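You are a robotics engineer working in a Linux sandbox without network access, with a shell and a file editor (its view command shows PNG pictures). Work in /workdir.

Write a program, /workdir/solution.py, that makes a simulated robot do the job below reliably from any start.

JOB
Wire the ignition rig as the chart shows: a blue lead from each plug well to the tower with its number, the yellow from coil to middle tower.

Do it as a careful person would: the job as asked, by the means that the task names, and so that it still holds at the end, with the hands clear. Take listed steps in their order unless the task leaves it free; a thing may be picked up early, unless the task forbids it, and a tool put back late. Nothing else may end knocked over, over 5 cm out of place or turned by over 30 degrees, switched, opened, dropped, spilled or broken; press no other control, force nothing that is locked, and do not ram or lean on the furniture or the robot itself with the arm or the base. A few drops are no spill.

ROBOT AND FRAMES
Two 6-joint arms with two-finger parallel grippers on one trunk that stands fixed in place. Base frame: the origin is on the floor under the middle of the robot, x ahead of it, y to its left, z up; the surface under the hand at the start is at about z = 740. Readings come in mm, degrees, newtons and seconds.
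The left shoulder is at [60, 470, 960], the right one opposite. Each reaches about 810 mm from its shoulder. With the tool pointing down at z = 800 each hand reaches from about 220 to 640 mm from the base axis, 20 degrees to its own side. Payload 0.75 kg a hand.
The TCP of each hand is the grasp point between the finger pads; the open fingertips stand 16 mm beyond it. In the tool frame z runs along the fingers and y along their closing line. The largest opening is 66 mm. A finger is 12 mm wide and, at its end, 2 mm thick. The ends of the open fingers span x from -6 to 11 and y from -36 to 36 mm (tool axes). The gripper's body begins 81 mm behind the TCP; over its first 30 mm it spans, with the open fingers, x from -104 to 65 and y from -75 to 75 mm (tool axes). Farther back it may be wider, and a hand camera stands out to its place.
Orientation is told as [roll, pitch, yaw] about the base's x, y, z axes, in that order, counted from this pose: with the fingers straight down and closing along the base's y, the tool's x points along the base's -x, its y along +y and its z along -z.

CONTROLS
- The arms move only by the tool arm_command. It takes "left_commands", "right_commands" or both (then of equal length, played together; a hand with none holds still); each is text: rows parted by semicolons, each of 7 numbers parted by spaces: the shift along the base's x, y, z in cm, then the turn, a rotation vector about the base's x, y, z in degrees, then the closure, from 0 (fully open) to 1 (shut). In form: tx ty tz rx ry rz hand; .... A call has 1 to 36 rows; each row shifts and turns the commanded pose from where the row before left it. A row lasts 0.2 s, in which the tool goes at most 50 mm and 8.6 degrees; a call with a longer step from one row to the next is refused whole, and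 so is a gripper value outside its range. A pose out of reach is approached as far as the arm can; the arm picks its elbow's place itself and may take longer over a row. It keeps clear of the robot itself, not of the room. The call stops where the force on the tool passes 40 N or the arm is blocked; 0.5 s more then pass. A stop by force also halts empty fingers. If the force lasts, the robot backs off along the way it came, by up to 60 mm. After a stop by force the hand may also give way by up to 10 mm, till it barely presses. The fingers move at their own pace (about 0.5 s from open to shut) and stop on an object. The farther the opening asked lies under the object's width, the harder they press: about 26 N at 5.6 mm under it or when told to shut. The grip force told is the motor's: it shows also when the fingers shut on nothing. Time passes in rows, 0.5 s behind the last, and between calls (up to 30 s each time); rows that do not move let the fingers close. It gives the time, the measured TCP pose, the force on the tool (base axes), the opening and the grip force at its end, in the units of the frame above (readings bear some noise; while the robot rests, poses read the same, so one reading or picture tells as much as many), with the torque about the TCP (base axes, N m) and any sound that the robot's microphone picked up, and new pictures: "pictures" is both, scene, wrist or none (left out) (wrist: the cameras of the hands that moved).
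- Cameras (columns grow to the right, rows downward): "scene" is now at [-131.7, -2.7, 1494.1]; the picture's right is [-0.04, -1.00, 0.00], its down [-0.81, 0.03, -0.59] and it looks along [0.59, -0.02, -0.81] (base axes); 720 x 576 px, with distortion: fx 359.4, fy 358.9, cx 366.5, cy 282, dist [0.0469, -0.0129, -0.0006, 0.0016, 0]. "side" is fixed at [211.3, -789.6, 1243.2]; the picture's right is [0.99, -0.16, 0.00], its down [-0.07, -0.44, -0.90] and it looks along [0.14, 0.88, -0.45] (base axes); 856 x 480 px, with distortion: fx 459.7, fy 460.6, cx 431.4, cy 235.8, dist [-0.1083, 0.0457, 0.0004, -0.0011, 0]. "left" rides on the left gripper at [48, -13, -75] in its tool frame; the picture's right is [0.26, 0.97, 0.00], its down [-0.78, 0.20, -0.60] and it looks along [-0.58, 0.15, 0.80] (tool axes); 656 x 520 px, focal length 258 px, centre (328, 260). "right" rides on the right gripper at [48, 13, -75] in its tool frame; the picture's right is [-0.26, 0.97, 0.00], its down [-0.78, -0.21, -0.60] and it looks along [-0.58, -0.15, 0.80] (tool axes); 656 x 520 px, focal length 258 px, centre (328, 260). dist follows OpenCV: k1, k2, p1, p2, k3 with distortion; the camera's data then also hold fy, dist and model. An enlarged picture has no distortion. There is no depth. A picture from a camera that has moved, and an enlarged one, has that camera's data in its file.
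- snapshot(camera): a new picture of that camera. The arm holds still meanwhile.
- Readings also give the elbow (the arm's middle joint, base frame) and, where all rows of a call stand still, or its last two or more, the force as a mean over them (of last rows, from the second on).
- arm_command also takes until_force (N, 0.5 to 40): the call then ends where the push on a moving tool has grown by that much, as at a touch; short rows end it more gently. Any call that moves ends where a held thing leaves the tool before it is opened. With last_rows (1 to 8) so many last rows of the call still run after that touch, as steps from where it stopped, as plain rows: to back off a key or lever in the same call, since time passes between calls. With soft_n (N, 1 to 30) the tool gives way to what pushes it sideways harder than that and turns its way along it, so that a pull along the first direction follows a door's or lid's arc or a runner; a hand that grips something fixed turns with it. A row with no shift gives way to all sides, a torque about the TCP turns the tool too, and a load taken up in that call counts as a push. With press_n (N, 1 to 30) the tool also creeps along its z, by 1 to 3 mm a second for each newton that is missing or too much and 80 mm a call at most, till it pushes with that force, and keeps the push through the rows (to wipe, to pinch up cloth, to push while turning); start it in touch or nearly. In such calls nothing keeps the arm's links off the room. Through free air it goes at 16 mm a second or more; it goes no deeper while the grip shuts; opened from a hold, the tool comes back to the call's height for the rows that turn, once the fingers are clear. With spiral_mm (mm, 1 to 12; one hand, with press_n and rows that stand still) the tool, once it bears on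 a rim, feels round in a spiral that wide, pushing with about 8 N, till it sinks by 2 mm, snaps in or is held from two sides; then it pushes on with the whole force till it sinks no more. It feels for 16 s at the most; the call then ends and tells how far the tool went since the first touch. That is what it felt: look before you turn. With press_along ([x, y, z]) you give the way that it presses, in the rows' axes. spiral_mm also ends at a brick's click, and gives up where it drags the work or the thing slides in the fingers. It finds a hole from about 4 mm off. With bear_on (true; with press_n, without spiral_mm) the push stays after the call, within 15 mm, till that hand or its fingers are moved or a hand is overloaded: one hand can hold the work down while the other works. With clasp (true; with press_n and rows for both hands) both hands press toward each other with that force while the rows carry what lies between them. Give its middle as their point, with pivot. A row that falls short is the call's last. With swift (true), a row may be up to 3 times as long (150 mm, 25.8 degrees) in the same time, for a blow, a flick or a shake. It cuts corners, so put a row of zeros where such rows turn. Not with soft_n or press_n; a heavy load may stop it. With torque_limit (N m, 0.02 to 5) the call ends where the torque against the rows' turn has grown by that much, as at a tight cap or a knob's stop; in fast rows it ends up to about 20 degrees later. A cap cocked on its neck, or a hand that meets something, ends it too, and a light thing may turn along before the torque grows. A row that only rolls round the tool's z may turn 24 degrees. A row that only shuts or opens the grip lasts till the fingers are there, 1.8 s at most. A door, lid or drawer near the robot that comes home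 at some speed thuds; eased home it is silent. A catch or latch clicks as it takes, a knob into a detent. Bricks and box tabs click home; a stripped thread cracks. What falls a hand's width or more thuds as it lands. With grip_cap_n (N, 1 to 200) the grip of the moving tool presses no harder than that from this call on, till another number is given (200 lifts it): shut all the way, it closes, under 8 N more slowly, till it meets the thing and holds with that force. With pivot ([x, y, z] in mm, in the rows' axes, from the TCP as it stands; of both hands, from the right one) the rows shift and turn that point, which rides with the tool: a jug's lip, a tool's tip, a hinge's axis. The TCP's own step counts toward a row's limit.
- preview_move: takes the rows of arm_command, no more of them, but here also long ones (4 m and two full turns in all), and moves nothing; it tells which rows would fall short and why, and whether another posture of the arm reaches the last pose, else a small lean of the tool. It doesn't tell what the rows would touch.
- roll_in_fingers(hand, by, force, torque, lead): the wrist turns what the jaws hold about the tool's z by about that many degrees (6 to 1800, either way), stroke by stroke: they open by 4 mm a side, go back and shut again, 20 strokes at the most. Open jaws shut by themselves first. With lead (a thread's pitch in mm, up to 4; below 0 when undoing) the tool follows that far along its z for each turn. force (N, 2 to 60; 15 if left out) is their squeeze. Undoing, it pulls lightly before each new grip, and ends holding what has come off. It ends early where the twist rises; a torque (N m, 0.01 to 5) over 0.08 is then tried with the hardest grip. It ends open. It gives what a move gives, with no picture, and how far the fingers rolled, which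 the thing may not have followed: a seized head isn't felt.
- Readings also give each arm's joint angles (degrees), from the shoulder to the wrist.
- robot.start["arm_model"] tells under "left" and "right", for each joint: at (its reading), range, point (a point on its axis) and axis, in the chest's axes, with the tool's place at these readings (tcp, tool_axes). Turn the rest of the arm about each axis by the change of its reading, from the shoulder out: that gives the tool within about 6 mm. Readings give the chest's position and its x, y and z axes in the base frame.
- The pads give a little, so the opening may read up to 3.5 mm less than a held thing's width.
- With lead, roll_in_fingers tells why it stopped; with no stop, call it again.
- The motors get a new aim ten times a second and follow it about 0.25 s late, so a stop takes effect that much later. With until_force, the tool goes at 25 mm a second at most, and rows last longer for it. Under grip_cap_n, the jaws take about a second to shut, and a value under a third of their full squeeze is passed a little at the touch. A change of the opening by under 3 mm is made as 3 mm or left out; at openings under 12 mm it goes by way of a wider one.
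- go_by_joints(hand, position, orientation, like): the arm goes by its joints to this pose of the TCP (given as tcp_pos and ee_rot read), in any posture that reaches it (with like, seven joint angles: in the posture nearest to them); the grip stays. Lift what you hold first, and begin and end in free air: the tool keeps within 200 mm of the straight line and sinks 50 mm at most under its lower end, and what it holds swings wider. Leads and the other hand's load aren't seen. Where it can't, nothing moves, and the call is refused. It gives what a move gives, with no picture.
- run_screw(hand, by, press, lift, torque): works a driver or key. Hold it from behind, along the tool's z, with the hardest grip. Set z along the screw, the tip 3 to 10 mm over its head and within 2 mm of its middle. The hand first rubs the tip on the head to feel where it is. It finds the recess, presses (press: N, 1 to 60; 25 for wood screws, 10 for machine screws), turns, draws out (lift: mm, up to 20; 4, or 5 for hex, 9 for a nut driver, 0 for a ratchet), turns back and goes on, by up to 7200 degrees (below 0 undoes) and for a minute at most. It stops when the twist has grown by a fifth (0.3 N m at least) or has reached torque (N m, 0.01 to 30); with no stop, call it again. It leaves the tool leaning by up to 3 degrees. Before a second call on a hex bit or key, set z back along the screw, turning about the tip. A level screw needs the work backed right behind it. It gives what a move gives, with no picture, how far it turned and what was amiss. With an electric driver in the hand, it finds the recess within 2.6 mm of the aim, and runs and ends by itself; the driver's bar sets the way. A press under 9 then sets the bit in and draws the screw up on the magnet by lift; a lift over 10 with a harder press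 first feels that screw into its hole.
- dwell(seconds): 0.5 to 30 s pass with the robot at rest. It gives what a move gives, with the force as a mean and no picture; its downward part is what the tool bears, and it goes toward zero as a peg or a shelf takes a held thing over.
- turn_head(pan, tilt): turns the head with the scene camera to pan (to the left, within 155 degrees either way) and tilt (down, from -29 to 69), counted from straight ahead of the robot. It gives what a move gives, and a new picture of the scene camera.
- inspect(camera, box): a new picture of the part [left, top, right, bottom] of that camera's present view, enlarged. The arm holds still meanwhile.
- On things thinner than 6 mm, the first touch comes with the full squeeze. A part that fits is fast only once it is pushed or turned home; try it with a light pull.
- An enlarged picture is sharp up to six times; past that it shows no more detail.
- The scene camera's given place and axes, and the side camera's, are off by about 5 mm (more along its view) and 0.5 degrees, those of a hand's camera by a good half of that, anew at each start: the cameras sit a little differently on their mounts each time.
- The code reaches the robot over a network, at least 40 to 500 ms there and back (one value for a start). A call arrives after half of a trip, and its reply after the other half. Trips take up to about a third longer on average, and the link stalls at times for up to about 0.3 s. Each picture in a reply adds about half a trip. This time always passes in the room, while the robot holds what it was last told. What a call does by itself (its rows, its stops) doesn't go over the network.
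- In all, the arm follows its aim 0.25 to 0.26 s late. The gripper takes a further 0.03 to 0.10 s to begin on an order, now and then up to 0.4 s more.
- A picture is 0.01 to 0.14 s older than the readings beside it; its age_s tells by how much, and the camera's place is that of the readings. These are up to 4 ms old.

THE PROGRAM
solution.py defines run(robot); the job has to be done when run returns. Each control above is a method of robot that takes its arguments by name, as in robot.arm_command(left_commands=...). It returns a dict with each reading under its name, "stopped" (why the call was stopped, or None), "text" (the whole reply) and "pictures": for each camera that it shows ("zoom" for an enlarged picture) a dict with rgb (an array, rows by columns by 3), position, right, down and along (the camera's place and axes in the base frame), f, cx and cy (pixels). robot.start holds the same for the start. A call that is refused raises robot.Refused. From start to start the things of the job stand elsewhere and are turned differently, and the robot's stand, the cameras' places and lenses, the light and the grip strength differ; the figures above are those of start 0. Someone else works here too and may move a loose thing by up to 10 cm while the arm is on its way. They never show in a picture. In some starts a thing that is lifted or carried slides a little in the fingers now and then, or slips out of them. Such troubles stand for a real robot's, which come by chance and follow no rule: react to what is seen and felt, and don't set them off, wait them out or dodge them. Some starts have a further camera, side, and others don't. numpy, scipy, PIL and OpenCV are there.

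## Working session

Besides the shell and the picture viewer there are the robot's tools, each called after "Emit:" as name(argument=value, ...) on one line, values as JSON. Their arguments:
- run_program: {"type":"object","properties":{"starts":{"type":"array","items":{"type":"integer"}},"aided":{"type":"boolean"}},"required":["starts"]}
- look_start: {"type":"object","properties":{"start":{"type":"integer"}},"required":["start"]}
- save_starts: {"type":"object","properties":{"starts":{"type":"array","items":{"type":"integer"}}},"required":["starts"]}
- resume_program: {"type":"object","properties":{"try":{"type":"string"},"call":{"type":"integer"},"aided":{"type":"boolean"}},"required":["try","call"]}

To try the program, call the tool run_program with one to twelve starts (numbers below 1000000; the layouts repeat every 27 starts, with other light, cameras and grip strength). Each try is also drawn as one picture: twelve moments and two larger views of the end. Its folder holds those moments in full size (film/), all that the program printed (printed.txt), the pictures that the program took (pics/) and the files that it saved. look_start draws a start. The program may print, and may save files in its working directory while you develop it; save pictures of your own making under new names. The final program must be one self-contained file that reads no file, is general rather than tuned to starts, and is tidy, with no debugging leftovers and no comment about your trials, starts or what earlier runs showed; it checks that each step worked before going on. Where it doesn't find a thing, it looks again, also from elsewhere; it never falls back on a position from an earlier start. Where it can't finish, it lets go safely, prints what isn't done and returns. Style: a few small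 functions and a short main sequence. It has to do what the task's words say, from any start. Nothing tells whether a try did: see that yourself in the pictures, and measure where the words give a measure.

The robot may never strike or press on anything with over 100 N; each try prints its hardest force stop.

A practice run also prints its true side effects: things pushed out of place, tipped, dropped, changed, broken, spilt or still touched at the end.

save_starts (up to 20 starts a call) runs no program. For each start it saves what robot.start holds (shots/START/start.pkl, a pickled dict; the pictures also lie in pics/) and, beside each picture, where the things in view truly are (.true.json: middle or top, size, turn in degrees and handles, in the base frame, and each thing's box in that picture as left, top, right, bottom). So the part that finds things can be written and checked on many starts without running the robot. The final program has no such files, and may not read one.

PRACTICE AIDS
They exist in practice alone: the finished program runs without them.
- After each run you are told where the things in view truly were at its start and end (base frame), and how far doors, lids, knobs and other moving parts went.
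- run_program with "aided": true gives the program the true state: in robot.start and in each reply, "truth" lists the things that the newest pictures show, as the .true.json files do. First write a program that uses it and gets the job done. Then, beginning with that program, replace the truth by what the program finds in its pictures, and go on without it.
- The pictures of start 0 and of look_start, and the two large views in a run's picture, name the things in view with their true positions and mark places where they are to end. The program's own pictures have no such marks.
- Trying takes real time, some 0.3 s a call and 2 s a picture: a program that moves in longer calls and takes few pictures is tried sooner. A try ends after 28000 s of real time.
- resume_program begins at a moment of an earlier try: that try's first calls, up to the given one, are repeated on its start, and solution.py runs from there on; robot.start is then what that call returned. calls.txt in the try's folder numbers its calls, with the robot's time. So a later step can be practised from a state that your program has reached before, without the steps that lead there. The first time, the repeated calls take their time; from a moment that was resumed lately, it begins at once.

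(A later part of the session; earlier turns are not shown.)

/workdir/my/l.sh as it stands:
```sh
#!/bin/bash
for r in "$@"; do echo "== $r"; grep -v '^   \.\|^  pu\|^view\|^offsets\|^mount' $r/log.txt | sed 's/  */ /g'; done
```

Emit:
run_program(starts=[10800,10801,10802,10803,10804,10805,10806,10807,10808,10809,10818,10821])

```text
start 10800: the program ran to its end; ended at 988 s after 707 calls; force stops 0; side effects: none; picture: runs/073_start10800/film.png
truly, at the start (base frame, mm): ignition lead middle [224.0, -18.0, 745.0]; plug boot middle [223.0, 237.0, 749.0], turned -176.0 degrees; tower boot middle [225.0, -268.0, 748.0], turned 0.0 degrees; ignition lead middle [284.0, 75.0, 745.0]; plug boot middle [302.0, 330.0, 749.0], turned 180.0 degrees; tower boot middle [266.0, -174.0, 748.0], turned -5.0 degrees; ignition lead middle [296.0, -64.0, 745.0]; plug boot middle [316.0, 191.0, 749.0], turned 179.0 degrees; tower boot middle [277.0, -313.0, 748.0], turned -5.0 degrees; ignition lead middle [443.0, 66.0, 745.0]; plug boot middle [421.0, 320.0, 749.0], turned -173.0 degrees; tower boot middle [457.0, -183.0, 748.0], turned 158.0 degrees; coil lead middle [389.0, -48.0, 745.0]; tower boot middle [334.0, 112.0, 748.0], turned -159.0 degrees; tower boot middle [425.0, -213.0, 748.0], turned 9.0 degrees; flange nut middle [385.0, 380.0, 746.0], turned -90.0 degrees
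truly, at the end (base frame, mm): ignition lead middle [358.0, -35.0, 808.0]; plug boot middle [486.0, 80.0, 802.0], turned -92.0 degrees; tower boot middle [480.0, -151.0, 844.0], turned -91.0 degrees; ignition lead middle [378.0, 59.0, 802.0]; plug boot middle [486.0, 220.0, 802.0], turned -89.0 degrees; tower boot middle [480.0, -99.0, 844.0], turned -92.0 degrees; ignition lead middle [352.0, -69.0, 773.0]; plug boot middle [486.0, 10.0, 802.0], turned -87.0 degrees; tower boot middle [480.0, -151.0, 792.0], turned -90.0 degrees; ignition lead middle [362.0, 26.0, 774.0]; plug boot middle [486.0, 150.0, 802.0], turned 89.0 degrees; tower boot middle [480.0, -99.0, 792.0], turned 91.0 degrees; coil lead middle [390.0, -185.0, 804.0]; tower boot middle [480.0, -245.0, 802.0], turned 92.0 degrees; tower boot middle [480.0, -125.0, 818.0], turned 93.0 degrees; large tappet middle [260.0, 485.0, 754.0], turned -90.0 degrees
Setback: a boot sits badly in the fingers.
Setback: a boot sits badly in the fingers.
All five leads are plugged in.

start 10801: the program ran to its end; ended at 892 s after 640 calls; force stops 0; side effects: none; picture: runs/073_start10801/film.png
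truly, at the start (base frame, mm): ignition lead middle [283.0, -52.0, 745.0]; plug boot middle [273.0, 203.0, 749.0], turned -174.0 degrees; tower boot middle [293.0, -301.0, 748.0], turned 2.0 degrees; ignition lead middle [349.0, 64.0, 745.0]; plug boot middle [369.0, 317.0, 749.0], turned -11.0 degrees; tower boot middle [364.0, -184.0, 748.0], turned 13.0 degrees; ignition lead middle [415.0, -103.0, 749.0]; plug boot middle [526.0, 122.0, 759.0], turned -82.0 degrees; tower boot middle [372.0, -345.0, 748.0], turned 180.0 degrees; ignition lead middle [510.0, -91.0, 745.0]; plug boot middle [508.0, 164.0, 749.0], turned 4.0 degrees; tower boot middle [479.0, -337.0, 748.0], turned 168.0 degrees; coil lead middle [594.0, -108.0, 768.0]; tower boot middle [466.0, -3.0, 749.0], turned -137.0 degrees; tower boot middle [727.0, -185.0, 830.0], turned 67.0 degrees; flange nut middle [435.0, 330.0, 746.0], turned -90.0 degrees
truly, at the end (base frame, mm): ignition lead middle [408.0, -85.0, 808.0]; plug boot middle [536.0, 30.0, 802.0], turned -85.0 degrees; tower boot middle [530.0, -201.0, 844.0], turned -95.0 degrees; ignition lead middle [428.0, 10.0, 802.0]; plug boot middle [536.0, 170.0, 802.0], turned -89.0 degrees; tower boot middle [530.0, -148.0, 844.0], turned -96.0 degrees; ignition lead middle [411.0, -24.0, 775.0]; plug boot middle [536.0, 100.0, 802.0], turned -77.0 degrees; tower boot middle [530.0, -149.0, 792.0], turned -95.0 degrees; ignition lead middle [402.0, -120.0, 774.0]; plug boot middle [536.0, -40.0, 802.0], turned -89.0 degrees; tower boot middle [530.0, -201.0, 792.0], turned 100.0 degrees; coil lead middle [440.0, -235.0, 803.0]; tower boot middle [530.0, -295.0, 802.0], turned 90.0 degrees; tower boot middle [530.0, -175.0, 818.0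], turned -96.0 degrees; large tappet middle [310.0, 435.0, 754.0], turned -90.0 degrees
All five leads are plugged in.

start 10802: the program ran to its end; ended at 844 s after 592 calls; force stops 0; side effects: none; picture: runs/073_start10802/film.png
truly, at the start (base frame, mm): ignition lead middle [233.0, -62.0, 745.0]; plug boot middle [227.0, 193.0, 749.0], turned -175.0 degrees; tower boot middle [239.0, -311.0, 748.0], turned 1.0 degrees; ignition lead middle [285.0, -57.0, 745.0]; plug boot middle [294.0, 198.0, 749.0], turned -178.0 degrees; tower boot middle [276.0, -306.0, 748.0], turned -3.0 degrees; ignition lead middle [335.0, -54.0, 745.0]; plug boot middle [340.0, 201.0, 749.0], turned -178.0 degrees; tower boot middle [329.0, -303.0, 748.0], turned -2.0 degrees; ignition lead middle [373.0, -13.0, 745.0]; plug boot middle [378.0, 242.0, 749.0], turned -177.0 degrees; tower boot middle [368.0, -262.0, 748.0], turned -2.0 degrees; coil lead middle [414.0, -13.0, 745.0]; tower boot middle [410.0, 156.0, 748.0], turned 2.0 degrees; tower boot middle [419.0, -183.0, 748.0], turned -178.0 degrees; flange nut middle [385.0, 330.0, 746.0], turned -90.0 degrees
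truly, at the end (base frame, mm): ignition lead middle [358.0, -85.0, 808.0]; plug boot middle [486.0, 30.0, 802.0], turned -91.0 degrees; tower boot middle [480.0, -201.0, 844.0], turned -93.0 degrees; ignition lead middle [378.0, 9.0, 802.0]; plug boot middle [486.0, 170.0, 802.0], turned -80.0 degrees; tower boot middle [480.0, -149.0, 844.0], turned 118.0 degrees; ignition lead middle [352.0, -120.0, 774.0]; plug boot middle [486.0, -40.0, 802.0], turned -89.0 degrees; tower boot middle [480.0, -201.0, 792.0], turned -112.0 degrees; ignition lead middle [362.0, -23.0, 775.0]; plug boot middle [486.0, 100.0, 802.0], turned 84.0 degrees; tower boot middle [480.0, -149.0, 792.0], turned -138.0 degrees; coil lead middle [390.0, -235.0, 803.0]; tower boot middle [480.0, -295.0, 802.0], turned 90.0 degrees; tower boot middle [480.0, -175.0, 818.0], turned -94.0 degrees; large tappet middle [260.0, 435.0, 754.0], turned -90.0 degrees
All five leads are plugged in.

start 10803: the program ran to its end; ended at 906 s after 628 calls; force stops 0; side effects: none; picture: runs/073_start10803/film.png
truly, at the start (base frame, mm): ignition lead middle [234.0, -16.0, 745.0]; plug boot middle [232.0, 239.0, 749.0], turned -176.0 degrees; tower boot middle [236.0, -265.0, 748.0], turned 0.0 degrees; ignition lead middle [290.0, 10.0, 745.0]; plug boot middle [288.0, 265.0, 749.0], turned -176.0 degrees; tower boot middle [291.0, -239.0, 748.0], turned 0.0 degrees; ignition lead middle [336.0, -2.0, 745.0]; plug boot middle [337.0, 253.0, 749.0], turned -176.0 degrees; tower boot middle [335.0, -251.0, 748.0], turned -1.0 degrees; ignition lead middle [386.0, -31.0, 745.0]; plug boot middle [387.0, 224.0, 749.0], turned -177.0 degrees; tower boot middle [384.0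, -280.0, 748.0], turned -1.0 degrees; coil lead middle [460.0, -93.0, 745.0]; tower boot middle [454.0, 76.0, 748.0], turned 2.0 degrees; tower boot middle [466.0, -263.0, 748.0], turned -178.0 degrees; flange nut middle [385.0, 380.0, 746.0], turned -90.0 degrees
truly, at the end (base frame, mm): ignition lead middle [358.0, -35.0, 808.0]; plug boot middle [486.0, 80.0, 802.0], turned -93.0 degrees; tower boot middle [480.0, -151.0, 844.0], turned -92.0 degrees; ignition lead middle [378.0, 60.0, 802.0]; plug boot middle [486.0, 220.0, 802.0], turned -89.0 degrees; tower boot middle [480.0, -98.0, 844.0], turned -103.0 degrees; ignition lead middle [352.0, -68.0, 774.0]; plug boot middle [486.0, 10.0, 802.0], turned -91.0 degrees; tower boot middle [480.0, -151.0, 792.0], turned -93.0 degrees; ignition lead middle [362.0, 27.0, 775.0]; plug boot middle [486.0, 150.0, 802.0], turned -83.0 degrees; tower boot middle [480.0, -99.0, 792.0], turned -112.0 degrees; coil lead middle [390.0, -184.0, 803.0]; tower boot middle [480.0, -245.0, 802.0], turned 92.0 degrees; tower boot middle [480.0, -125.0, 818.0], turned -95.0 degrees; flange nut middle [385.0, 430.0, 746.0], turned -90.0 degrees
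All five leads are plugged in.

start 10804: the program ran to its end; ended at 1044 s after 660 calls; force stops 0; side effects: none; picture: runs/073_start10804/film.png
truly, at the start (base frame, mm): ignition lead middle [267.0, 70.0, 745.0]; plug boot middle [297.0, 323.0, 749.0], turned -12.0 degrees; tower boot middle [246.0, -179.0, 749.0], turned 175.0 degrees; ignition lead middle [281.0, -47.0, 747.0]; plug boot middle [279.0, 208.0, 756.0], turned 175.0 degrees; tower boot middle [287.0, -296.0, 749.0], turned 0.0 degrees; ignition lead middle [323.0, -56.0, 745.0]; plug boot middle [322.0, 199.0, 749.0], turned -176.0 degrees; tower boot middle [324.0, -306.0, 748.0], turned 0.0 degrees; ignition lead middle [385.0, 27.0, 745.0]; plug boot middle [408.0, 281.0, 749.0], turned 179.0 degrees; tower boot middle [362.0, -222.0, 748.0], turned -6.0 degrees; coil lead middle [440.0, 20.0, 745.0]; tower boot middle [438.0, 190.0, 748.0], turned 1.0 degrees; tower boot middle [442.0, -149.0, 748.0], turned -179.0 degrees; flange nut middle [385.0, 380.0, 746.0], turned -90.0 degrees
truly, at the end (base frame, mm): ignition lead middle [358.0, -35.0, 808.0]; plug boot middle [486.0, 80.0, 802.0], turned -93.0 degrees; tower boot middle [480.0, -151.0, 844.0], turned -94.0 degrees; ignition lead middle [379.0, 59.0, 803.0]; plug boot middle [486.0, 220.0, 802.0], turned 91.0 degrees; tower boot middle [480.0, -98.0, 844.0], turned 89.0 degrees; ignition lead middle [352.0, -69.0, 776.0]; plug boot middle [486.0, 10.0, 802.0], turned 88.0 degrees; tower boot middle [480.0, -151.0, 792.0], turned -45.0 degrees; ignition lead middle [361.0, 26.0, 776.0]; plug boot middle [486.0, 150.0, 802.0], turned -90.0 degrees; tower boot middle [480.0, -99.0, 792.0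], turned -95.0 degrees; coil lead middle [390.0, -185.0, 804.0]; tower boot middle [480.0, -245.0, 802.0], turned 94.0 degrees; tower boot middle [480.0, -125.0, 818.0], turned -92.0 degrees; flange nut middle [385.0, 430.0, 746.0], turned -90.0 degrees
Setback: a boot sits badly in the fingers.
Setback: a boot sits badly in the fingers.
All five leads are plugged in.

start 10805: the program ran to its end; ended at 1032 s after 744 calls; force stops 0; side effects: none; picture: runs/073_start10805/film.png
truly, at the start (base frame, mm): ignition lead middle [227.0, -3.0, 745.0]; plug boot middle [227.0, 252.0, 749.0], turned -176.0 degrees; tower boot middle [227.0, -253.0, 748.0], turned -1.0 degrees; ignition lead middle [290.0, 11.0, 745.0]; plug boot middle [297.0, 266.0, 749.0], turned -178.0 degrees; tower boot middle [283.0, -238.0, 748.0], turned -2.0 degrees; ignition lead middle [336.0, -20.0, 745.0]; plug boot middle [336.0, 235.0, 749.0], turned -175.0 degrees; tower boot middle [336.0, -270.0, 748.0], turned 178.0 degrees; ignition lead middle [427.0, 35.0, 745.0]; plug boot middle [463.0, 284.0, 749.0], turned -178.0 degrees; tower boot middle [351.0, -202.0, 748.0], turned -18.0 degrees; coil lead middle [440.0, 35.0, 751.0]; tower boot middle [374.0, 190.0, 749.0], turned 26.0 degrees; tower boot middle [481.0, -129.0, 748.0], turned -168.0 degrees; flange nut middle [385.0, 380.0, 746.0], turned -90.0 degrees
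truly, at the end (base frame, mm): ignition lead middle [358.0, -35.0, 808.0]; plug boot middle [486.0, 80.0, 802.0], turned -91.0 degrees; tower boot middle [480.0, -151.0, 844.0], turned -93.0 degrees; ignition lead middle [378.0, 59.0, 802.0]; plug boot middle [486.0, 220.0, 802.0], turned -89.0 degrees; tower boot middle [480.0, -99.0, 844.0], turned -95.0 degrees; ignition lead middle [352.0, -70.0, 774.0]; plug boot middle [486.0, 10.0, 802.0], turned -87.0 degrees; tower boot middle [480.0, -151.0, 792.0], turned -93.0 degrees; ignition lead middle [362.0, 26.0, 775.0]; plug boot middle [486.0, 150.0, 802.0], turned -82.0 degrees; tower boot middle [480.0, -99.0, 792.0], turned -93.0 degrees; coil lead middle [390.0, -184.0, 808.0]; tower boot middle [480.0, -125.0, 818.0], turned 91.0 degrees; tower boot middle [480.0, -245.0, 802.0], turned 91.0 degrees; flange nut middle [385.0, 430.0, 746.0], turned -90.0 degrees
Setback: a boot sits badly in the fingers.
Setback: a boot sits badly in the fingers.
All five leads are plugged in.

start 10806: the program ran to its end; ended at 743 s after 592 calls; force stops 0; side effects: none; picture: runs/073_start10806/film.png
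truly, at the start (base frame, mm): ignition lead middle [251.0, -33.0, 745.0]; plug boot middle [250.0, 222.0, 749.0], turned -176.0 degrees; tower boot middle [251.0, -283.0, 748.0], turned -1.0 degrees; ignition lead middle [298.0, 6.0, 745.0]; plug boot middle [297.0, 261.0, 749.0], turned -176.0 degrees; tower boot middle [299.0, -244.0, 748.0], turned 0.0 degrees; ignition lead middle [342.0, -36.0, 745.0]; plug boot middle [342.0, 219.0, 749.0], turned -176.0 degrees; tower boot middle [343.0, -285.0, 748.0], turned -1.0 degrees; ignition lead middle [412.0, 0.0, 747.0]; plug boot middle [474.0, 247.0, 749.0], turned 162.0 degrees; tower boot middle [384.0, -247.0, 748.0], turned -2.0 degrees; coil lead middle [408.0, 70.0, 745.0]; tower boot middle [363.0, 232.0, 748.0], turned 12.0 degrees; tower boot middle [476.0, -85.0, 748.0], turned -153.0 degrees; flange nut middle [385.0, 380.0, 746.0], turned -90.0 degrees
truly, at the end (base frame, mm): ignition lead middle [357.0, -35.0, 809.0]; plug boot middle [486.0, 80.0, 802.0], turned -94.0 degrees; tower boot middle [480.0, -151.0, 844.0], turned -93.0 degrees; ignition lead middle [378.0, 60.0, 803.0]; plug boot middle [486.0, 220.0, 802.0], turned -90.0 degrees; tower boot middle [480.0, -98.0, 844.0], turned -113.0 degrees; ignition lead middle [352.0, -69.0, 774.0]; plug boot middle [486.0, 10.0, 802.0], turned -87.0 degrees; tower boot middle [480.0, -151.0, 792.0], turned 84.0 degrees; ignition lead middle [362.0, 26.0, 779.0]; plug boot middle [486.0, 150.0, 802.0], turned 91.0 degrees; tower boot middle [480.0, -99.0, 792.0], turned 89.0 degrees; coil lead middle [390.0, -185.0, 803.0]; tower boot middle [480.0, -245.0, 802.0], turned 92.0 degrees; tower boot middle [480.0, -125.0, 818.0], turned -96.0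 degrees; flange nut middle [385.0, 430.0, 746.0], turned -90.0 degrees
All five leads are plugged in.

start 10807: the program ran to its end; ended at 919 s after 587 calls; force stops 0; side effects: none; picture: runs/073_start10807/film.png
truly, at the start (base frame, mm): ignition lead middle [253.0, 71.0, 745.0]; plug boot middle [264.0, 325.0, 749.0], turned -179.0 degrees; tower boot middle [243.0, -179.0, 748.0], turned -3.0 degrees; ignition lead middle [288.0, -26.0, 745.0]; plug boot middle [281.0, 229.0, 749.0], turned -175.0 degrees; tower boot middle [294.0, -275.0, 748.0], turned 1.0 degrees; ignition lead middle [337.0, -25.0, 745.0]; plug boot middle [329.0, 230.0, 749.0], turned -176.0 degrees; tower boot middle [345.0, -274.0, 748.0], turned -179.0 degrees; ignition lead middle [398.0, -24.0, 749.0]; plug boot middle [371.0, 229.0, 750.0], turned 1.0 degrees; tower boot middle [446.0, -269.0, 749.0], turned -165.0 degrees; coil lead middle [425.0, 2.0, 745.0]; tower boot middle [471.0, 165.0, 749.0], turned 164.0 degrees; tower boot middle [365.0, -156.0, 749.0], turned -21.0 degrees; flange nut middle [385.0, 380.0, 746.0], turned -90.0 degrees
truly, at the end (base frame, mm): ignition lead middle [358.0, -34.0, 810.0]; plug boot middle [486.0, 80.0, 802.0], turned -113.0 degrees; tower boot middle [480.0, -151.0, 844.0], turned -92.0 degrees; ignition lead middle [378.0, 60.0, 803.0]; plug boot middle [486.0, 220.0, 802.0], turned -88.0 degrees; tower boot middle [480.0, -98.0, 844.0], turned 112.0 degrees; ignition lead middle [352.0, -70.0, 777.0]; plug boot middle [486.0, 10.0, 802.0], turned -89.0 degrees; tower boot middle [480.0, -151.0, 792.0], turned 83.0 degrees; ignition lead middle [361.0, 26.0, 775.0]; plug boot middle [486.0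, 150.0, 802.0], turned -90.0 degrees; tower boot middle [480.0, -99.0, 792.0], turned -91.0 degrees; coil lead middle [390.0, -184.0, 804.0]; tower boot middle [480.0, -245.0, 802.0], turned 91.0 degrees; tower boot middle [480.0, -125.0, 818.0], turned 133.0 degrees; flange nut middle [385.0, 430.0, 746.0], turned -90.0 degrees
All five leads are plugged in.

start 10808: the program ran to its end; ended at 958 s after 585 calls; force stops 0; side effects: none; picture: runs/073_start10808/film.png
truly, at the start (base frame, mm): ignition lead middle [241.0, -19.0, 745.0]; plug boot middle [252.0, 236.0, 749.0], turned -179.0 degrees; tower boot middle [231.0, -268.0, 748.0], turned -3.0 degrees; ignition lead middle [297.0, -64.0, 745.0]; plug boot middle [293.0, 191.0, 749.0], turned -175.0 degrees; tower boot middle [301.0, -314.0, 748.0], turned 0.0 degrees; ignition lead middle [430.0, -26.0, 745.0]; plug boot middle [444.0, 229.0, 749.0], turned -179.0 degrees; tower boot middle [417.0, -275.0, 748.0], turned 179.0 degrees; ignition lead middle [381.0, -1.0, 745.0]; plug boot middle [394.0, 254.0, 749.0], turned -179.0 degrees; tower boot middle [370.0, -250.0, 748.0], turned -3.0 degrees; coil lead middle [439.0, -48.0, 748.0]; tower boot middle [405.0, 118.0, 749.0], turned 12.0 degrees; tower boot middle [452.0, -216.0, 748.0], turned -178.0 degrees; flange nut middle [385.0, 380.0, 746.0], turned -90.0 degrees
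truly, at the end (base frame, mm): ignition lead middle [358.0, -35.0, 808.0]; plug boot middle [486.0, 80.0, 802.0], turned -91.0 degrees; tower boot middle [480.0, -151.0, 844.0], turned -93.0 degrees; ignition lead middle [379.0, 59.0, 802.0]; plug boot middle [486.0, 220.0, 802.0], turned 79.0 degrees; tower boot middle [480.0, -99.0, 844.0], turned 98.0 degrees; ignition lead middle [362.0, 28.0, 775.0]; plug boot middle [486.0, 150.0, 802.0], turned 90.0 degrees; tower boot middle [480.0, -99.0, 792.0], turned -157.0 degrees; ignition lead middle [352.0, -69.0, 773.0]; plug boot middle [486.0, 10.0, 802.0], turned 79.0 degrees; tower boot middle [480.0, -151.0, 792.0], turned -111.0 degrees; coil lead middle [390.0, -186.0, 804.0]; tower boot middle [480.0, -245.0, 802.0], turned 94.0 degrees; tower boot middle [480.0, -125.0, 818.0], turned -167.0 degrees; flange nut middle [385.0, 430.0, 746.0], turned -90.0 degrees
All five leads are plugged in.

start 10809: the program ran to its end; ended at 709 s after 610 calls; force stops 0; side effects: none; picture: runs/073_start10809/film.png
truly, at the start (base frame, mm): ignition lead middle [236.0, 19.0, 745.0]; plug boot middle [246.0, 274.0, 749.0], turned -178.0 degrees; tower boot middle [227.0, -230.0, 748.0], turned -3.0 degrees; ignition lead middle [291.0, 11.0, 745.0]; plug boot middle [293.0, 266.0, 749.0], turned -177.0 degrees; tower boot middle [288.0, -239.0, 748.0], turned -1.0 degrees; ignition lead middle [332.0, -7.0, 745.0]; plug boot middle [339.0, 247.0, 749.0], turned -178.0 degrees; tower boot middle [325.0, -257.0, 748.0], turned -2.0 degrees; ignition lead middle [381.0, -12.0, 745.0]; plug boot middle [384.0, 243.0, 749.0], turned -177.0 degrees; tower boot middle [378.0, -261.0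, 748.0], turned -1.0 degrees; coil lead middle [450.0, -106.0, 745.0]; tower boot middle [439.0, 64.0, 748.0], turned 4.0 degrees; tower boot middle [461.0, -275.0, 748.0], turned -176.0 degrees; flange nut middle [385.0, 380.0, 746.0], turned -90.0 degrees
truly, at the end (base frame, mm): ignition lead middle [358.0, -36.0, 808.0]; plug boot middle [486.0, 80.0, 802.0], turned -91.0 degrees; tower boot middle [480.0, -151.0, 844.0], turned -92.0 degrees; ignition lead middle [378.0, 59.0, 802.0]; plug boot middle [486.0, 220.0, 802.0], turned -88.0 degrees; tower boot middle [480.0, -99.0, 844.0], turned -100.0 degrees; ignition lead middle [352.0, -69.0, 774.0]; plug boot middle [486.0, 10.0, 802.0], turned -79.0 degrees; tower boot middle [480.0, -151.0, 792.0], turned -88.0 degrees; ignition lead middle [362.0, 27.0, 775.0]; plug boot middle [486.0, 150.0, 802.0], turned -63.0 degrees; tower boot middle [480.0, -99.0, 791.0], turned 102.0 degrees; coil lead middle [390.0, -185.0, 803.0]; tower boot middle [480.0, -245.0, 802.0], turned 90.0 degrees; tower boot middle [480.0, -125.0, 818.0], turned -92.0 degrees; flange nut middle [385.0, 430.0, 746.0], turned -90.0 degrees
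All five leads are plugged in.

start 10818: the program ran to its end; ended at 1175 s after 806 calls; force stops 0; side effects: none; picture: runs/073_start10818/film.png
truly, at the start (base frame, mm): ignition lead middle [248.0, 34.0, 745.0]; plug boot middle [245.0, 289.0, 749.0], turned -176.0 degrees; tower boot middle [251.0, -216.0, 748.0], turned 0.0 degrees; ignition lead middle [281.0, -49.0, 745.0]; plug boot middle [284.0, 206.0, 749.0], turned -177.0 degrees; tower boot middle [278.0, -299.0, 748.0], turned -1.0 degrees; ignition lead middle [332.0, 31.0, 745.0]; plug boot middle [323.0, 286.0, 749.0], turned -174.0 degrees; tower boot middle [341.0, -218.0, 748.0], turned 1.0 degrees; ignition lead middle [438.0, -35.0, 745.0]; plug boot middle [464.0, 219.0, 749.0], turned 176.0 degrees; tower boot middle [413.0, -283.0, 748.0], turned -5.0 degrees; coil lead middle [430.0, -18.0, 748.0]; tower boot middle [419.0, 151.0, 748.0], turned 3.0 degrees; tower boot middle [445.0, -187.0, 749.0], turned -159.0 degrees; flange nut middle [385.0, 380.0, 746.0], turned -90.0 degrees
truly, at the end (base frame, mm): ignition lead middle [358.0, -35.0, 808.0]; plug boot middle [486.0, 80.0, 802.0], turned -89.0 degrees; tower boot middle [480.0, -151.0, 844.0], turned -95.0 degrees; ignition lead middle [377.0, 59.0, 802.0]; plug boot middle [486.0, 220.0, 802.0], turned -90.0 degrees; tower boot middle [480.0, -99.0, 844.0], turned -92.0 degrees; ignition lead middle [353.0, -70.0, 773.0]; plug boot middle [486.0, 10.0, 802.0], turned -81.0 degrees; tower boot middle [480.0, -151.0, 792.0], turned 95.0 degrees; ignition lead middle [362.0, 25.0, 773.0]; plug boot middle [486.0, 150.0, 802.0], turned -89.0 degrees; tower boot middle [480.0, -99.0, 792.0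], turned -93.0 degrees; coil lead middle [390.0, -184.0, 807.0]; tower boot middle [480.0, -125.0, 818.0], turned -91.0 degrees; tower boot middle [480.0, -245.0, 802.0], turned -89.0 degrees; flange nut middle [385.0, 430.0, 746.0], turned -90.0 degrees
Setback: a boot sits badly in the fingers.
Setback: a boot sits badly in the fingers.
Setback: a boot sits badly in the fingers.
All five leads are plugged in.

start 10821: the program ran to its end; ended at 860 s after 711 calls; force stops 0; side effects: none; picture: runs/073_start10821/film.png
truly, at the start (base frame, mm): ignition lead middle [249.0, -27.0, 745.0]; plug boot middle [240.0, 228.0, 749.0], turned -174.0 degrees; tower boot middle [258.0, -277.0, 748.0], turned 1.0 degrees; ignition lead middle [294.0, -83.0, 745.0]; plug boot middle [290.0, 172.0, 749.0], turned -176.0 degrees; tower boot middle [297.0, -332.0, 748.0], turned 0.0 degrees; ignition lead middle [336.0, -120.0, 745.0]; plug boot middle [336.0, 135.0, 749.0], turned -176.0 degrees; tower boot middle [336.0, -370.0, 748.0], turned -1.0 degrees; ignition lead middle [437.0, -138.0, 748.0]; plug boot middle [484.0, 111.0, 749.0], turned 173.0 degrees; tower boot middle [421.0, -386.0, 748.0], turned 0.0 degrees; coil lead middle [430.0, -144.0, 750.0]; tower boot middle [452.0, 24.0, 748.0], turned 176.0 degrees; tower boot middle [399.0, -311.0, 749.0], turned -15.0 degrees; flange nut middle [385.0, 280.0, 746.0], turned -90.0 degrees
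truly, at the end (base frame, mm): ignition lead middle [358.0, -136.0, 808.0]; plug boot middle [486.0, -20.0, 802.0], turned -90.0 degrees; tower boot middle [480.0, -251.0, 844.0], turned -93.0 degrees; ignition lead middle [379.0, -41.0, 802.0]; plug boot middle [486.0, 120.0, 802.0], turned 88.0 degrees; tower boot middle [480.0, -199.0, 844.0], turned 101.0 degrees; ignition lead middle [352.0, -171.0, 774.0]; plug boot middle [486.0, -90.0, 802.0], turned -89.0 degrees; tower boot middle [480.0, -251.0, 792.0], turned -92.0 degrees; ignition lead middle [362.0, -72.0, 775.0]; plug boot middle [486.0, 50.0, 802.0], turned 90.0 degrees; tower boot middle [480.0, -199.0, 792.0], turned 92.0 degrees; coil lead middle [388.0, -285.0, 809.0]; tower boot middle [480.0, -345.0, 802.0], turned 90.0 degrees; tower boot middle [480.0, -225.0, 818.0], turned 89.0 degrees; camshaft middle [351.0, 529.0, 774.0], turned -90.0 degrees
All five leads are plugged in.
```

```bash
cd /workdir; grep -c 'way in' runs/073_*/log.txt | tr '\n' ' '; for s in 10800 10804 10805 10818; do echo "== $s"; my/l.sh runs/073_start$s | grep -v '^short\|^laden\|^doubts\|^covered' | grep -B4 'TROUBLE' | cut -c1-170; done; grep -h EVENT runs/073_*/log.txt | cut -c1-120 | head -20
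```

```text
runs/073_start10800/log.txt:0 runs/073_start10801/log.txt:0 runs/073_start10802/log.txt:0 runs/073_start10803/log.txt:0 runs/073_start10804/log.txt:0 runs/073_start10805/log.txt:0 runs/073_start10806/log.txt:0 runs/073_start10807/log.txt:0 runs/073_start10808/log.txt:0 runs/073_start10809/log.txt:0 runs/073_start10818/log.txt:0 runs/073_start10821/log.txt:0 == 10800
held [ 4.2 -0.3 14.3] 12.90
take 22 right gray [-217.8 -182.4 12.9] off [-3.1 1.4 4.5] yaw -94 pitch 1 q 0.42 [-0.02, -0.33, -0.94]
held [ 3.4 -0.1 9.2] 10.10
sight 23 tower 4 held [ 1.7 -0.5 10. ] tilt -4 dtip [ -3.7 -0.7 -13.7] 0.36 socket [ 0.3 1.4 -1.4] 0.21 gap 15.20
TROUBLE a boot sits badly in the fingers
--
held [2.2 0.7 9.6] 11.70
take 38 right gray [-228.6 -43.8 12.6] off [-3. 0.9 4. ] yaw -92 pitch 1 q 0.41 [-0.01, -0.44, -0.9]
held [ 2.8 -1.4 10.9] 10.10
sight 39 tower 1 held [ 4.2 -0.6 10.9] tilt -6 dtip [ -0.6 -0.5 -15.8] 0.38 socket [ 0.2 1.9 -1.5] 0.17 gap 15.20
TROUBLE a boot sits badly in the fingers
== 10804
held [ 3.8 -0.1 8.3] 11.40
take 18 right gray [-131. -91.6 10.7] off [-1.3 0.7 2.4] yaw -95 pitch 1 q 0.40 [-0.02, -0.31, -0.95]
held [ 1.9 -0.3 9.9] 10.10
sight 19 tower 2 held [ 2.2 -0.5 9.8] tilt -7 dtip [ -1.4 -0.6 -16.6] 0.36 socket [-0.3 0.8 -4. ] 0.20 gap 15.40
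TROUBLE a boot sits badly in the fingers
--
held [ 2.8 -0.7 10.8] 10.10
sight 24 tower 2 held [ 3.6 -0.5 10.9] tilt 21 dtip [ 1. -0.4 0.7] 0.38 socket [0.1 0.1 0.3] 0.25 gap 15.40
SNAP 20 [15.5 0.4 -1.5] [15.9 0.5 -2.1]
sight 25 well 2 held [3.5 0.4 9.2] tilt -10 dtip [ -1.1 0.6 -23.6] 0.37 socket [ 0.6 1.2 -2.6] 0.20 gap 17.30
TROUBLE a boot sits badly in the fingers
== 10805
held [ 2.9 -1.2 9.1] 11.20
take 22 right gray [-184.2 -187.2 9.8] off [-3.6 1.3 1.5] yaw -95 pitch 1 q 0.41 [-0.01, -0.32, -0.95]
held [ 2.7 0.5 10.8] 9.90
sight 23 tower 2 held [ 3.2 -0.5 11.1] tilt -5 dtip [ -1.3 -0.5 -14.8] 0.38 socket [ 0.6 4.2 -1.1] 0.16 gap 15.20
TROUBLE a boot sits badly in the fingers
--
survey 34 2 bb(-267,365)90 bb(-196,382)88 yg(-216,-164)-88 yg(-215,163)82 bg(-197,-107)-89 bg(-265,-123)-89
take 35 right gray [-219.5 -163.4 10.3] off [-2.5 1.5 1.8] yaw -89 pitch 5 q 0.40 [0.01, -0.37, -0.93]
held [ 2.5 -0.3 10.3] 9.90
sight 36 tower middle held [ 3.8 -0.5 9.5] tilt 3 dtip [ -0.8 -0.4 -10.6] 0.38 socket [ 0.3 -0.7 -0.4] 0.20 gap 15.20
TROUBLE a boot sits badly in the fingers
== 10818
held [ 2.5 -0.8 10. ] 10.10
sight 18 tower 2 held [ 3.2 -1. 10.7] tilt 21 dtip [ 1. -0.9 1.4] 0.37 socket [-0.1 0.6 0. ] 0.26 gap 15.30
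SNAP 17 [13.8 0.5 -0.2] [15.5 0.4 -0.5]
sight 19 well 2 held [ 2.6 0.4 13.1] tilt 5 dtip [-1. 0.6 -4.9] 0.38 socket [ 0.4 0.6 -1.2] 0.20 gap 17.20
TROUBLE a boot sits badly in the fingers
--
survey 28 2 bb(-251,402)91 bb(-211,319)89 bg(-213,-170)-89 yg(-243,-168)-88 yg(-255,160)87
take 29 right gray [-248.4 -167.1 14.6] off [-5.4 1.8 6.1] yaw -87 pitch -6 q 0.36 [-0.25, -0.12, -0.96]
held [ 2.5 0.5 10.9] 10.20
sight 30 tower middle held [ 3.5 -0.9 11.4] tilt -1 dtip [ -1. -0.5 -12.2] 0.38 socket [ 1.2 0.1 -1.9] 0.19 gap 15.30
TROUBLE a boot sits badly in the fingers
--
held [3.3 0. 8.6] 11.60
take 39 right gray [-216.6 -170.6 10. ] off [-2.9 0.3 1.5] yaw -90 pitch 1 q 0.41 [-0.0, -0.32, -0.95]
held [ 3.9 -1. 10.3] 10.20
sight 40 tower 1 held [ 4.6 -0.9 10.4] tilt -8 dtip [ -1.2 -0.7 -16.7] 0.38 socket [ 0. 0.4 -5.1] 0.25 gap 15.30
TROUBLE a boot sits badly in the fingers
EVENT 127.4 {'right hand out of reach, approached as far as the arm can': "row 1 (row 1: the arm would meet the robot's 
```

```bash
cd /workdir && my/final.sh && cmp solution.py my/final_073.py && sed -n '/^# -* \(cameras\|views\|pictures\)/,/^# -* arms/p' solution.py | head -130; grep -n '^# ---' solution.py; grep -v '# DEBUG$' src/50_survey.py; tail -9 solution.py
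```

```text
lines 1489 max 120 trailing []
unused []
unused attrs set()
undefined set()
longest [(20, 'push_home'), (21, 'find_boots'), (21, 'outline'), (22, 'glide'), (27, 'wire_yellow')]
1207:                print(f"Setback: {trouble}.")
1489:    print("Not plugged: " + ", ".join(missing) if missing else "All five leads are plugged in.")
# ---------------------------------------------------------------- pictures

class View:
    """A picture, with its camera's place (eye) and axes (columns: right, down, along)."""

    def __init__(self, picture, eye=None, axes=None):
        self.rgb = np.asarray(picture["rgb"], np.float32)
        self.f, self.centre = picture["f"], np.array([picture["cx"], picture["cy"]]) - 0.5
        told = np.array([picture["right"], picture["down"], picture["along"]]).T
        self.eye = np.array(picture["position"], float) if eye is None else eye
        self.axes = Rotation.from_matrix(told).as_matrix() if axes is None else axes
        self.fields = {}

    def within(self, pose):
        """The same view in the frame of a pose."""
        view = copy.copy(self)
        view.eye, view.axes = (self.eye - pose[0]) @ pose[1], pose[1].T @ self.axes
        return view

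    def vivid(self):
        """The same view with its colours raised over its shading."""
        view = copy.copy(self)
        view.rgb, view.fields = 2 * self.rgb - 1.6 * self.rgb.mean(2, keepdims=True), {}
        return view

    def pixels(self, points):
        local = (points - self.eye) @ self.axes
        return local[..., :2] / np.maximum(local[..., 2:], 1) * self.f + self.centre

    def sample(self, image, points):
        where = self.pixels(points).astype(np.float32)
        return cv2.remap(image, where, None, cv2.INTER_LINEAR)

    def box(self, points, most=6.0):
        """The part of the picture that shows the points, to be enlarged by at most so many times."""
        size = np.array(self.rgb.shape[1::-1])
        where = self.pixels(np.array(points, float).reshape(-1, 3))
        half = size / 2 * np.clip((np.ptp(where, axis=0) / size).max(), 1 / most, 1)
        middle = np.clip((where.min(0) + where.max(0)) / 2, half, size - half)
        return [int(round(v)) for v in (*(middle - half), *(middle + half))]

    def edges(self, blur):
        """The strength (0 to 1) and doubled direction of the edges, smeared by about blur pixels."""
        level = int(round(2 * np.log2(blur)))
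        if not self.fields:
            smooth = cv2.GaussianBlur(self.rgb, (0, 0), 0.8)
            gx, gy = cv2.Scharr(smooth, -1, 1, 0) / 32, cv2.Scharr(smooth, -1, 0, 1) / 32
            size = np.sqrt((gx ** 2 + gy ** 2).sum(2)) + 1e-3
            floor = 1.5 + 0.02 * cv2.GaussianBlur(smooth.mean(2), (0, 0), 4) + cv2.GaussianBlur(size, (0, 0), 3)
            field = np.dstack([(gy ** 2 - gx ** 2).sum(2), -2 * (gx * gy).sum(2)])
            self.fields["sharp"] = field / (size * (size + floor))[..., None]
        if level not in self.fields:
            sigma = 2 ** (level / 2)
            gain = np.float32(max(1, sigma) ** 0.5)
            self.fields[level] = gain * cv2.GaussianBlur(self.fields["sharp"], (0, 0), sigma)
        return self.fields[level]

    def match(self, points, tangents, blur):
        """How well each point of each candidate outline lies on an edge of its direction."""
        way = unit(self.pixels(points + tangents) - self.pixels(points))
        field = self.sample(self.edges(blur), points)
        return field[..., 0] * (way[..., 0] ** 2 - way[..., 1] ** 2) + field[..., 1] * 2 * way[..., 0] * way[..., 1]


def register(view, shift, angle, coarse):
    """Corrects the view's pose so that the rig's outline lies on the picture; gives the quality of the fit."""
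    points, tangents = rig_outline(view.eye)

    def score(poses, blur):
        turns = turn(poses[:, 3:])
        return view.match((points - view.eye - poses[:, None, :3]) @ turns + view.eye, tangents @ turns, blur).mean(1)

    best, quality = search(score, np.zeros(6), [*shift, *angle], np.geomspace(coarse, 0.7, 26), 200)
    view.eye, view.axes = view.eye + best[:3], turn(best[3:]) @ view.axes
    return quality


class Head:
    """The scene camera. It finds the rig; origin and turned give the rig's frame in the robot's."""

    def __init__(self, robot):
        self.robot = robot
        self.view = View(robot.snapshot(camera="scene")["pictures"]["scene"])
        self.origin, self.turned = self.rough_place()
        self.view.eye, self.view.axes = (self.view.eye - self.origin) @ self.turned, self.turned.T @ self.view.axes
        close = self.look([(0, -200, 0), (0, 410, 0), (60, 410, 130)])
        points, tangents = rig_outline(close.eye)

        def score(places, blur):
            turns = turn(-places[:, 3:] * Z)
            return close.match(points @ turns + places[:, None, :3], tangents @ turns, blur).mean(1)

        place, _ = search(score, np.zeros(4), [10, 10, 1, 2], np.geomspace(6, 1, 16), 200)
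        self.origin, self.turned = self.origin + self.turned @ place[:3], self.turned @ turn(place[3] * Z)
        close.eye, close.axes = (close.eye - place[:3]) @ turn(place[3] * Z), turn(-place[3] * Z) @ close.axes
        self.quality = register(close, [7] * 3, [0.5] * 3, 2)
        self.view.eye, self.view.axes = close.eye, close.axes

    def rough_place(self):
        """Finds the rig by its red head and cap and its blue coil."""
        r, g, b = cv2.split(self.view.rgb + 8)
        red, blue = np.float32(r > 1.8 * np.maximum(g, b)), np.float32(b > 1.5 * r)
        head, cap = range(110, 375, 20), range(-30, 31, 10)
        marks = [(red, 1, [(8, y, z) for y in head for z in (25, 85, 115)]),
                 (red, 1, [(x, y, z) for y in cap for x, z in ((18, 35), (18, 80), (50, 126))]),
                 (red, -1, [(x, y, z) for y in head for x, z in ((-5, 0), (90, 125))]),
                 (red, -1, [(x, y, z) for y in cap for x, z in ((-5, 0), (80, 130))]),
                 (red, -1, [(30, y, z) for y in (-75, 76, 405) for z in (50, 70, 90)]),
                 (blue, 0.5, [(x, -120, 85) for x in (40, 50, 95, 105)])]
        places = grid(range(350, 700, 8), range(-330, 100, 8), [740], range(-12, 13, 3))
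        turns = turn(-places[:, 3:] * Z)
        place = places[np.argmax(sum(
            weight * self.view.sample(cv2.GaussianBlur(mask, (0, 0), 2), points @ turns + places[:, None, :3]).mean(1)
            for mask, weight, points in marks))]
        return place[:3], turn(place[3] * Z)

    def look(self, points):
        picture = self.robot.inspect(camera="scene", box=self.view.box(points))["pictures"]["zoom"]
        return View(picture, self.view.eye, self.view.axes)


# ---------------------------------------------------------------- arms
45:# ---------------------------------------------------------------- geometry
137:# ---------------------------------------------------------------- pictures
258:# ---------------------------------------------------------------- arms
562:# ---------------------------------------------------------------- boots
623:# ---------------------------------------------------------------- finding the leads
848:# ---------------------------------------------------------------- taking, laying and plugging a boot
1179:# ---------------------------------------------------------------- the job
# ---------------------------------------------------------------- finding the leads

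BENCH = np.stack(np.meshgrid(np.arange(-330, 70, 2.0), np.arange(-310, 560, 2.0), [6.0], indexing="ij"), -1)[:, :, 0]
LENGTHS = {"blue": 450.0, "yellow": 288.0}
EDGE = -220.0  # to the right of this, a boot tips over the bench's edge


def colours(view, shown):
    """For each place of the bench, how far (0 to 1) it looks blue, yellow, black and gray, judged against the wood."""
    logs = view.sample(np.log(cv2.GaussianBlur(view.rgb, (0, 0), 0.8) + 12), BENCH)
    shown = shown & (view.sample(np.ones_like(view.rgb[..., 0]), BENCH) > 0.99)
    wood = logs[shown & (BENCH[..., 0] < -20)]
    wood = wood[wood[:, 0] > wood[:, 2] + 0.1]
    wood = np.median(wood, 0) if len(wood) else np.log([210, 180, 140])
    (r, g, b), glare = cv2.split(logs), np.log(252.5 + 12)
    warmth = max(wood[0] - wood[2], 0.35 if wood[0] > glare else 0.25)

    def ramp(values, low, high):
        return np.float32(np.clip((values - low) / (high - low), 0, 1) * shown)

    blue, warm, bright = ramp(b - r, 0.25, 0.55), (r - b) / warmth, b - wood[2]
    return {"blue": blue, "yellow": ramp(2 * g - b - r - wood @ (-1, 2, -1), 0.2, 0.45),
            "black": (ramp(warm, 0.9, 0.55) - blue) * ramp(bright, -0.35, -0.6),
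            "gray": (ramp(warm, 0.7, 0.4) - blue) * ramp(bright, -0.7, -0.45) * ramp(r - glare, 0, -0.02)}


def on_bench(chart, points):
    """Reads a chart of the bench at the points."""
    where = ((points[..., 1::-1] - BENCH[0, 0, 1::-1]) / 2).astype(np.float32)
    return cv2.remap(chart, where, None, cv2.INTER_LINEAR)


def likeness(charts, cable, kind, yaw):
    """For each place of the bench, how much it looks like a boot of that heading with its cable behind it."""
    offsets = 2 * grid(range(-26, 27), range(-26, 27), [0]).reshape(53, 53, 3)
    along, across = offsets @ heading(yaw) - GRIP, np.abs(offsets @ heading(yaw + 90))
    body = np.uint8(across < np.interp(along, *SHAPES[kind].T, left=0, right=0) * (kind == "black" or along < 0))
    around = cv2.dilate(body, np.ones((7, 7))) - cv2.dilate(body, np.ones((3, 3)))
    behind = (-64 < along) & (along < -45) & (across < 2)
    body, around, behind = (cv2.filter2D(chart, -1, np.float32(patch / patch.sum()))
                            for chart, patch in ((charts[kind], body), (charts[kind], around), (cable, behind)))
    return (body - around) * behind


def apparent(point, eye):
    """Where on the bench a point above it seems to lie."""
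    return eye + (point - eye) * (eye[2] - BENCH[0, 0, 2]) / (eye[2] - point[2])


def find_boots(view, charts, plugged):
    cable = cv2.morphologyEx(np.maximum(charts["blue"], charts["yellow"]), cv2.MORPH_TOPHAT, np.ones((11, 11)))
    cable = cv2.dilate(cable, np.ones((3, 3)))
    choices = list(itertools.product(("black", "gray"), range(0, 360, 8)))
    scores = np.array([likeness(charts, cable, *choice) for choice in choices])
    scores *= (BENCH[..., 0] < -8) & (BENCH[..., 1] > EDGE - 16)
    for name in plugged:
        scores *= np.linalg.norm(BENCH - apparent(seated(name).place, view.eye), axis=-1) > 20
    found, view = [], view.vivid()
    while scores.max() > 0.3 and len(found) < 16:
        choice, i, j = np.unravel_index(scores.argmax(), scores.shape)
        kind, yaw = choices[choice]
        place = BENCH[i, j] + 3 * unit(view.eye - BENCH[i, j])
        boot = Boot(kind, place, heading(yaw)).fitted(view, [2, 1.5, 0.3, 2, 4], 2)
        boot.quality += scores.max() * (boot.quality > 0.09)
        behind = (boot.rear - np.arange(2, 16)[:, None] * boot.axis)[None]
        boot.colour = max(LENGTHS, key=lambda colour: on_bench(charts[colour], behind).mean())
        found.append(boot)
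        alike = np.array([heading(other) @ boot.axis > 0 for _, other in choices])
        scores[alike] *= np.linalg.norm(BENCH - BENCH[i, j], axis=-1) > 15
    return found


def follow_cable(chart, boot, eye):
    """Smooth courses of a cable's length from the boot along the charted colour, and what speaks against each."""
    count = int(LENGTHS[boot.colour] / 12)
    step = (LENGTHS[boot.colour] - boot.rear[2] ** 2 / 450) / count
    bends = np.array([-30, -20, -12, -6, 0, 6, 12, 20, 30])
    courses, yaws, costs = boot.rear[None, None], yaw_of(-boot.axis)[None], np.zeros(1)
    for aloft in np.interp(np.arange(count) * step, [30, 200], [1, 0]):
        parents = np.repeat(np.arange(len(yaws)), len(bends))
        yaws, costs = (yaws[:, None] + bends).ravel(), (costs[:, None] + (bends / 30) ** 2).ravel()
        points = courses[parents, -1:] + heading(yaws)[:, None] * step * np.array([[1 / 3], [2 / 3], [1]])
        costs = costs + 1 - on_bench(chart, points + aloft * (apparent(boot.rear, eye) - boot.rear)).mean(1)
        order = np.argsort(costs)
        cells = np.round(points[order, -1, :2] / 3) @ (1, 1e3) + np.round(yaws[order] / 12) * 1e6
        keep = order[np.sort(np.unique(cells, return_index=True)[1])[:1500]]
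        courses, yaws, costs = np.hstack([courses[parents[keep]], points[keep, -1:]]), yaws[keep], costs[keep]
    return courses, costs


def crossing(course, other):
    """The points of a course just before and after it crosses the other, or None if it doesn't."""
    shifts = (course[:, None] - other) * (1, 1, 0)
    nearest = np.linalg.norm(shifts, axis=-1).argmin(1)
    shifts = shifts[np.arange(len(course)), nearest]
    gaps, sides = np.linalg.norm(shifts, axis=1), np.cross(shifts, np.gradient(other, axis=0)[nearest])[:, 2]
    apart = [0, *np.flatnonzero(gaps > 14), len(course) - 1]
    for a, b in itertools.pairwise(apart):
        if gaps[a:b + 1].min() < 5 and (sides[a] * sides[b] < 0 or gaps[[a, b]].min() < 7):
            return course[[a, b]] * (1, 1, 0) + 7 * Z
    return None


def sheen(view, ends):
    """How bright blue cable stays on its way between two points. One that lies over it cuts it with a dark flank."""
    r, _, b = cv2.split(cv2.GaussianBlur(view.rgb, (0, 0), 0.8))
    spots = view.pixels(ends[:, None] + grid(range(-4, 5), range(-3, 4), [0])).astype(np.float32)
    for level in range(252, 0, -4):
        _, parts = cv2.connectedComponents(np.uint8((b > level) & (b > 1.3 * r)))
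        if np.intersect1d(*cv2.remap(np.float32(parts), spots, None, cv2.INTER_NEAREST)).any():
            return level
    return 0


def boot_beyond(end, way, kind, colour):
    """The boot at the end of a cable that runs that way. Past the bench's right edge it hangs down."""
    yaw = yaw_of(way)
    x, y, _ = end - (GRIP + SHAPES[kind][0, 0]) * heading(yaw)
    over = max(0, EDGE - y)
    return Boot(kind, (x, y, 8 - over ** 2 / 160), heading(yaw, -0.4 * over), colour=colour)


def loop_gap(places, plugged):
    """How far places of the bench lie outside the loops of the leads that have both ends in these sockets."""
    gap = np.inf
    for a, b in (map(seated, names) for names in ORDER if plugged.issuperset(names)):
        radius = abs(a.rear[1] - b.rear[1]) / 2
        shift = places - (a.rear + b.rear - (LENGTHS[a.colour] - np.pi * radius) * X) / 2
        gap = np.minimum(gap, np.hypot(np.minimum(shift[..., 0], 0), shift[..., 1]) - radius)
    return gap


def under_loop(boot, plugged):
    """Whether fingers at the boot would catch one of those loops."""
    return loop_gap(boot.place, plugged) < 18


class Survey:
    """What lies on the bench, as the views show it."""

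    def __init__(self, eye, plugged):
        self.eye, self.plugged, self.charts, self.boots = eye, plugged, {}, []

    def add(self, view, shown):
        charts = colours(view, shown)
        self.charts = {name: np.maximum(chart, self.charts.get(name, 0)) for name, chart in charts.items()}
        found, self.boots = self.boots + find_boots(view, charts, self.plugged), []
        for boot in sorted(found, key=lambda boot: -boot.quality):
            if boot.quality > 0.62 and not any(boot.overlaps(other) for other in self.boots):
                self.boots.append(boot)
        for boot in self.ends("yellow", "gray") if self.surplus("yellow", "gray") > 0 else ():
            twins = [Boot(boot.kind, boot.place, boot.axis, colour=colour) for colour in LENGTHS]
            boot.colour = min(twins, key=lambda twin: self.courses(twin)[1].min() / LENGTHS[twin.colour]).colour

    def ends(self, colour, kind):
        return [boot for boot in self.boots if (boot.colour, boot.kind) == (colour, kind)]

    def surplus(self, colour, kind):
        """How many more such boots have been found than there must be loose."""
        loose = [seated(name) for name in SOCKETS if name not in self.plugged]
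        return len(self.ends(colour, kind)) - sum((boot.colour, boot.kind) == (colour, kind) for boot in loose)

    def lacks(self, colour):
        return min(self.surplus(colour, "black"), self.surplus(colour, "gray")) < 0

    def courses(self, boot):
        anything = np.max(list(self.charts.values()), 0)
        return follow_cable(np.maximum(self.charts[boot.colour], 0.5 * anything), boot, self.eye)

    def link(self, boot, others):
        """For each of the other boots: what speaks against its being on this one's cable, and that cable's course."""
        courses, costs = self.courses(boot)
        ways = unit(courses[:, -1] - courses[:, -2])
        doubts = [costs + np.linalg.norm((courses[:, -1] - other.rear)[:, :2], axis=1) / 5 + 4 * (1 - ways @ other.axis)
                  for other in others]
        return [(doubt.min(), courses[doubt.argmin()]) for doubt in doubts]

    def course(self, boot, other):
        """Points along the cable between two boots, about 3 mm apart."""
        rough = self.link(boot, [other])[0][1]
        return np.vstack([np.linspace(a, b, 4, endpoint=False) for a, b in itertools.pairwise(rough)])

    def covers(self, boots, course):
        """Whether the yellow lead, which ends in these boots, lies loose on top of a blue cable's course."""
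        blue, yellow = (on_bench(self.charts[colour], course[None])[0] for colour in ("blue", "yellow"))
        at_boot = np.any([inside(course, boot.solid) for boot in boots], 0)
        return "coil" not in self.plugged and ((yellow > 0.7) | (at_boot & (blue < 0.3))).any()

    def far_end(self, boot):
        """The boot that must lie at the other end of this one's cable."""
        courses, costs = self.courses(boot)
        course = courses[costs.argmin()]
        kind = "black" if (boot.colour, boot.kind) == ("blue", "gray") else "gray"
        return boot_beyond(course[-1], course[-1] - course[-4], kind, boot.colour)

    def overhanging(self, colour):
        """The boot, if any, at the end of a cable that runs over the bench's right edge."""
        _, parts, sizes, _ = cv2.connectedComponentsWithStats(np.uint8(self.charts[colour] > 0.5))
        cable = BENCH[(parts > 0) & (sizes[parts, cv2.CC_STAT_AREA] > 80) & (BENCH[..., 1] < EDGE + 15)]
        if len(cable) < 12:
            return []
        end = cable[cable[:, 1] < cable[:, 1].min() + 3].mean(0)
        return [boot_beyond(end, end - cable.mean(0), "gray", colour)]

    def yellow_lead(self):
        """The left and the right boot of the loose yellow lead."""
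        boots = self.ends("yellow", "gray")[:2] or self.overhanging("yellow")
        if not boots:
            raise Failed("the yellow lead is not to be seen")
        return sorted(boots if len(boots) > 1 else [*boots, self.far_end(*boots)], key=lambda boot: -boot.place[1])

    def roomiest(self, places, yaw, merits, ample=16):
        """Of the places, the one that best adds free bench for a boot and the fingers to its merit."""
        free = 2 * cv2.distanceTransform(np.uint8(sum(self.charts.values()) < 0.6), cv2.DIST_L2, 5)
        spots = places[:, None] + np.array([-22, -7, 7, 20, 33])[:, None] * heading(yaw)
        return places[np.argmax(np.minimum((on_bench(free, spots) - [-4, 6, 6, 0, -4]).min(1), ample) + merits)]

    def spot(self, x, y, yaw):
        """A free place for a boot near (x, y) and away from the loops, with its heading."""
        shifts = grid(range(-36, 37, 2), range(-4, 5, 4), [0])
        places = shifts + (x, y, 0)
        merits = np.minimum(loop_gap(places, self.plugged), 40) - 0.05 * np.linalg.norm(shifts, axis=1)
        return self.roomiest(places, yaw, merits, 22), yaw




def run(robot):
    job = Job(robot)
    if job.persist(job.find_rig, times=6):
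        job.persist(job.ready_yellow, times=5)
        job.persist(job.wire_next, times=30)
    missing = [name for name in SOCKETS if name not in job.plugged]
    print("Not plugged: " + ", ".join(missing) if missing else "All five leads are plugged in.")
```

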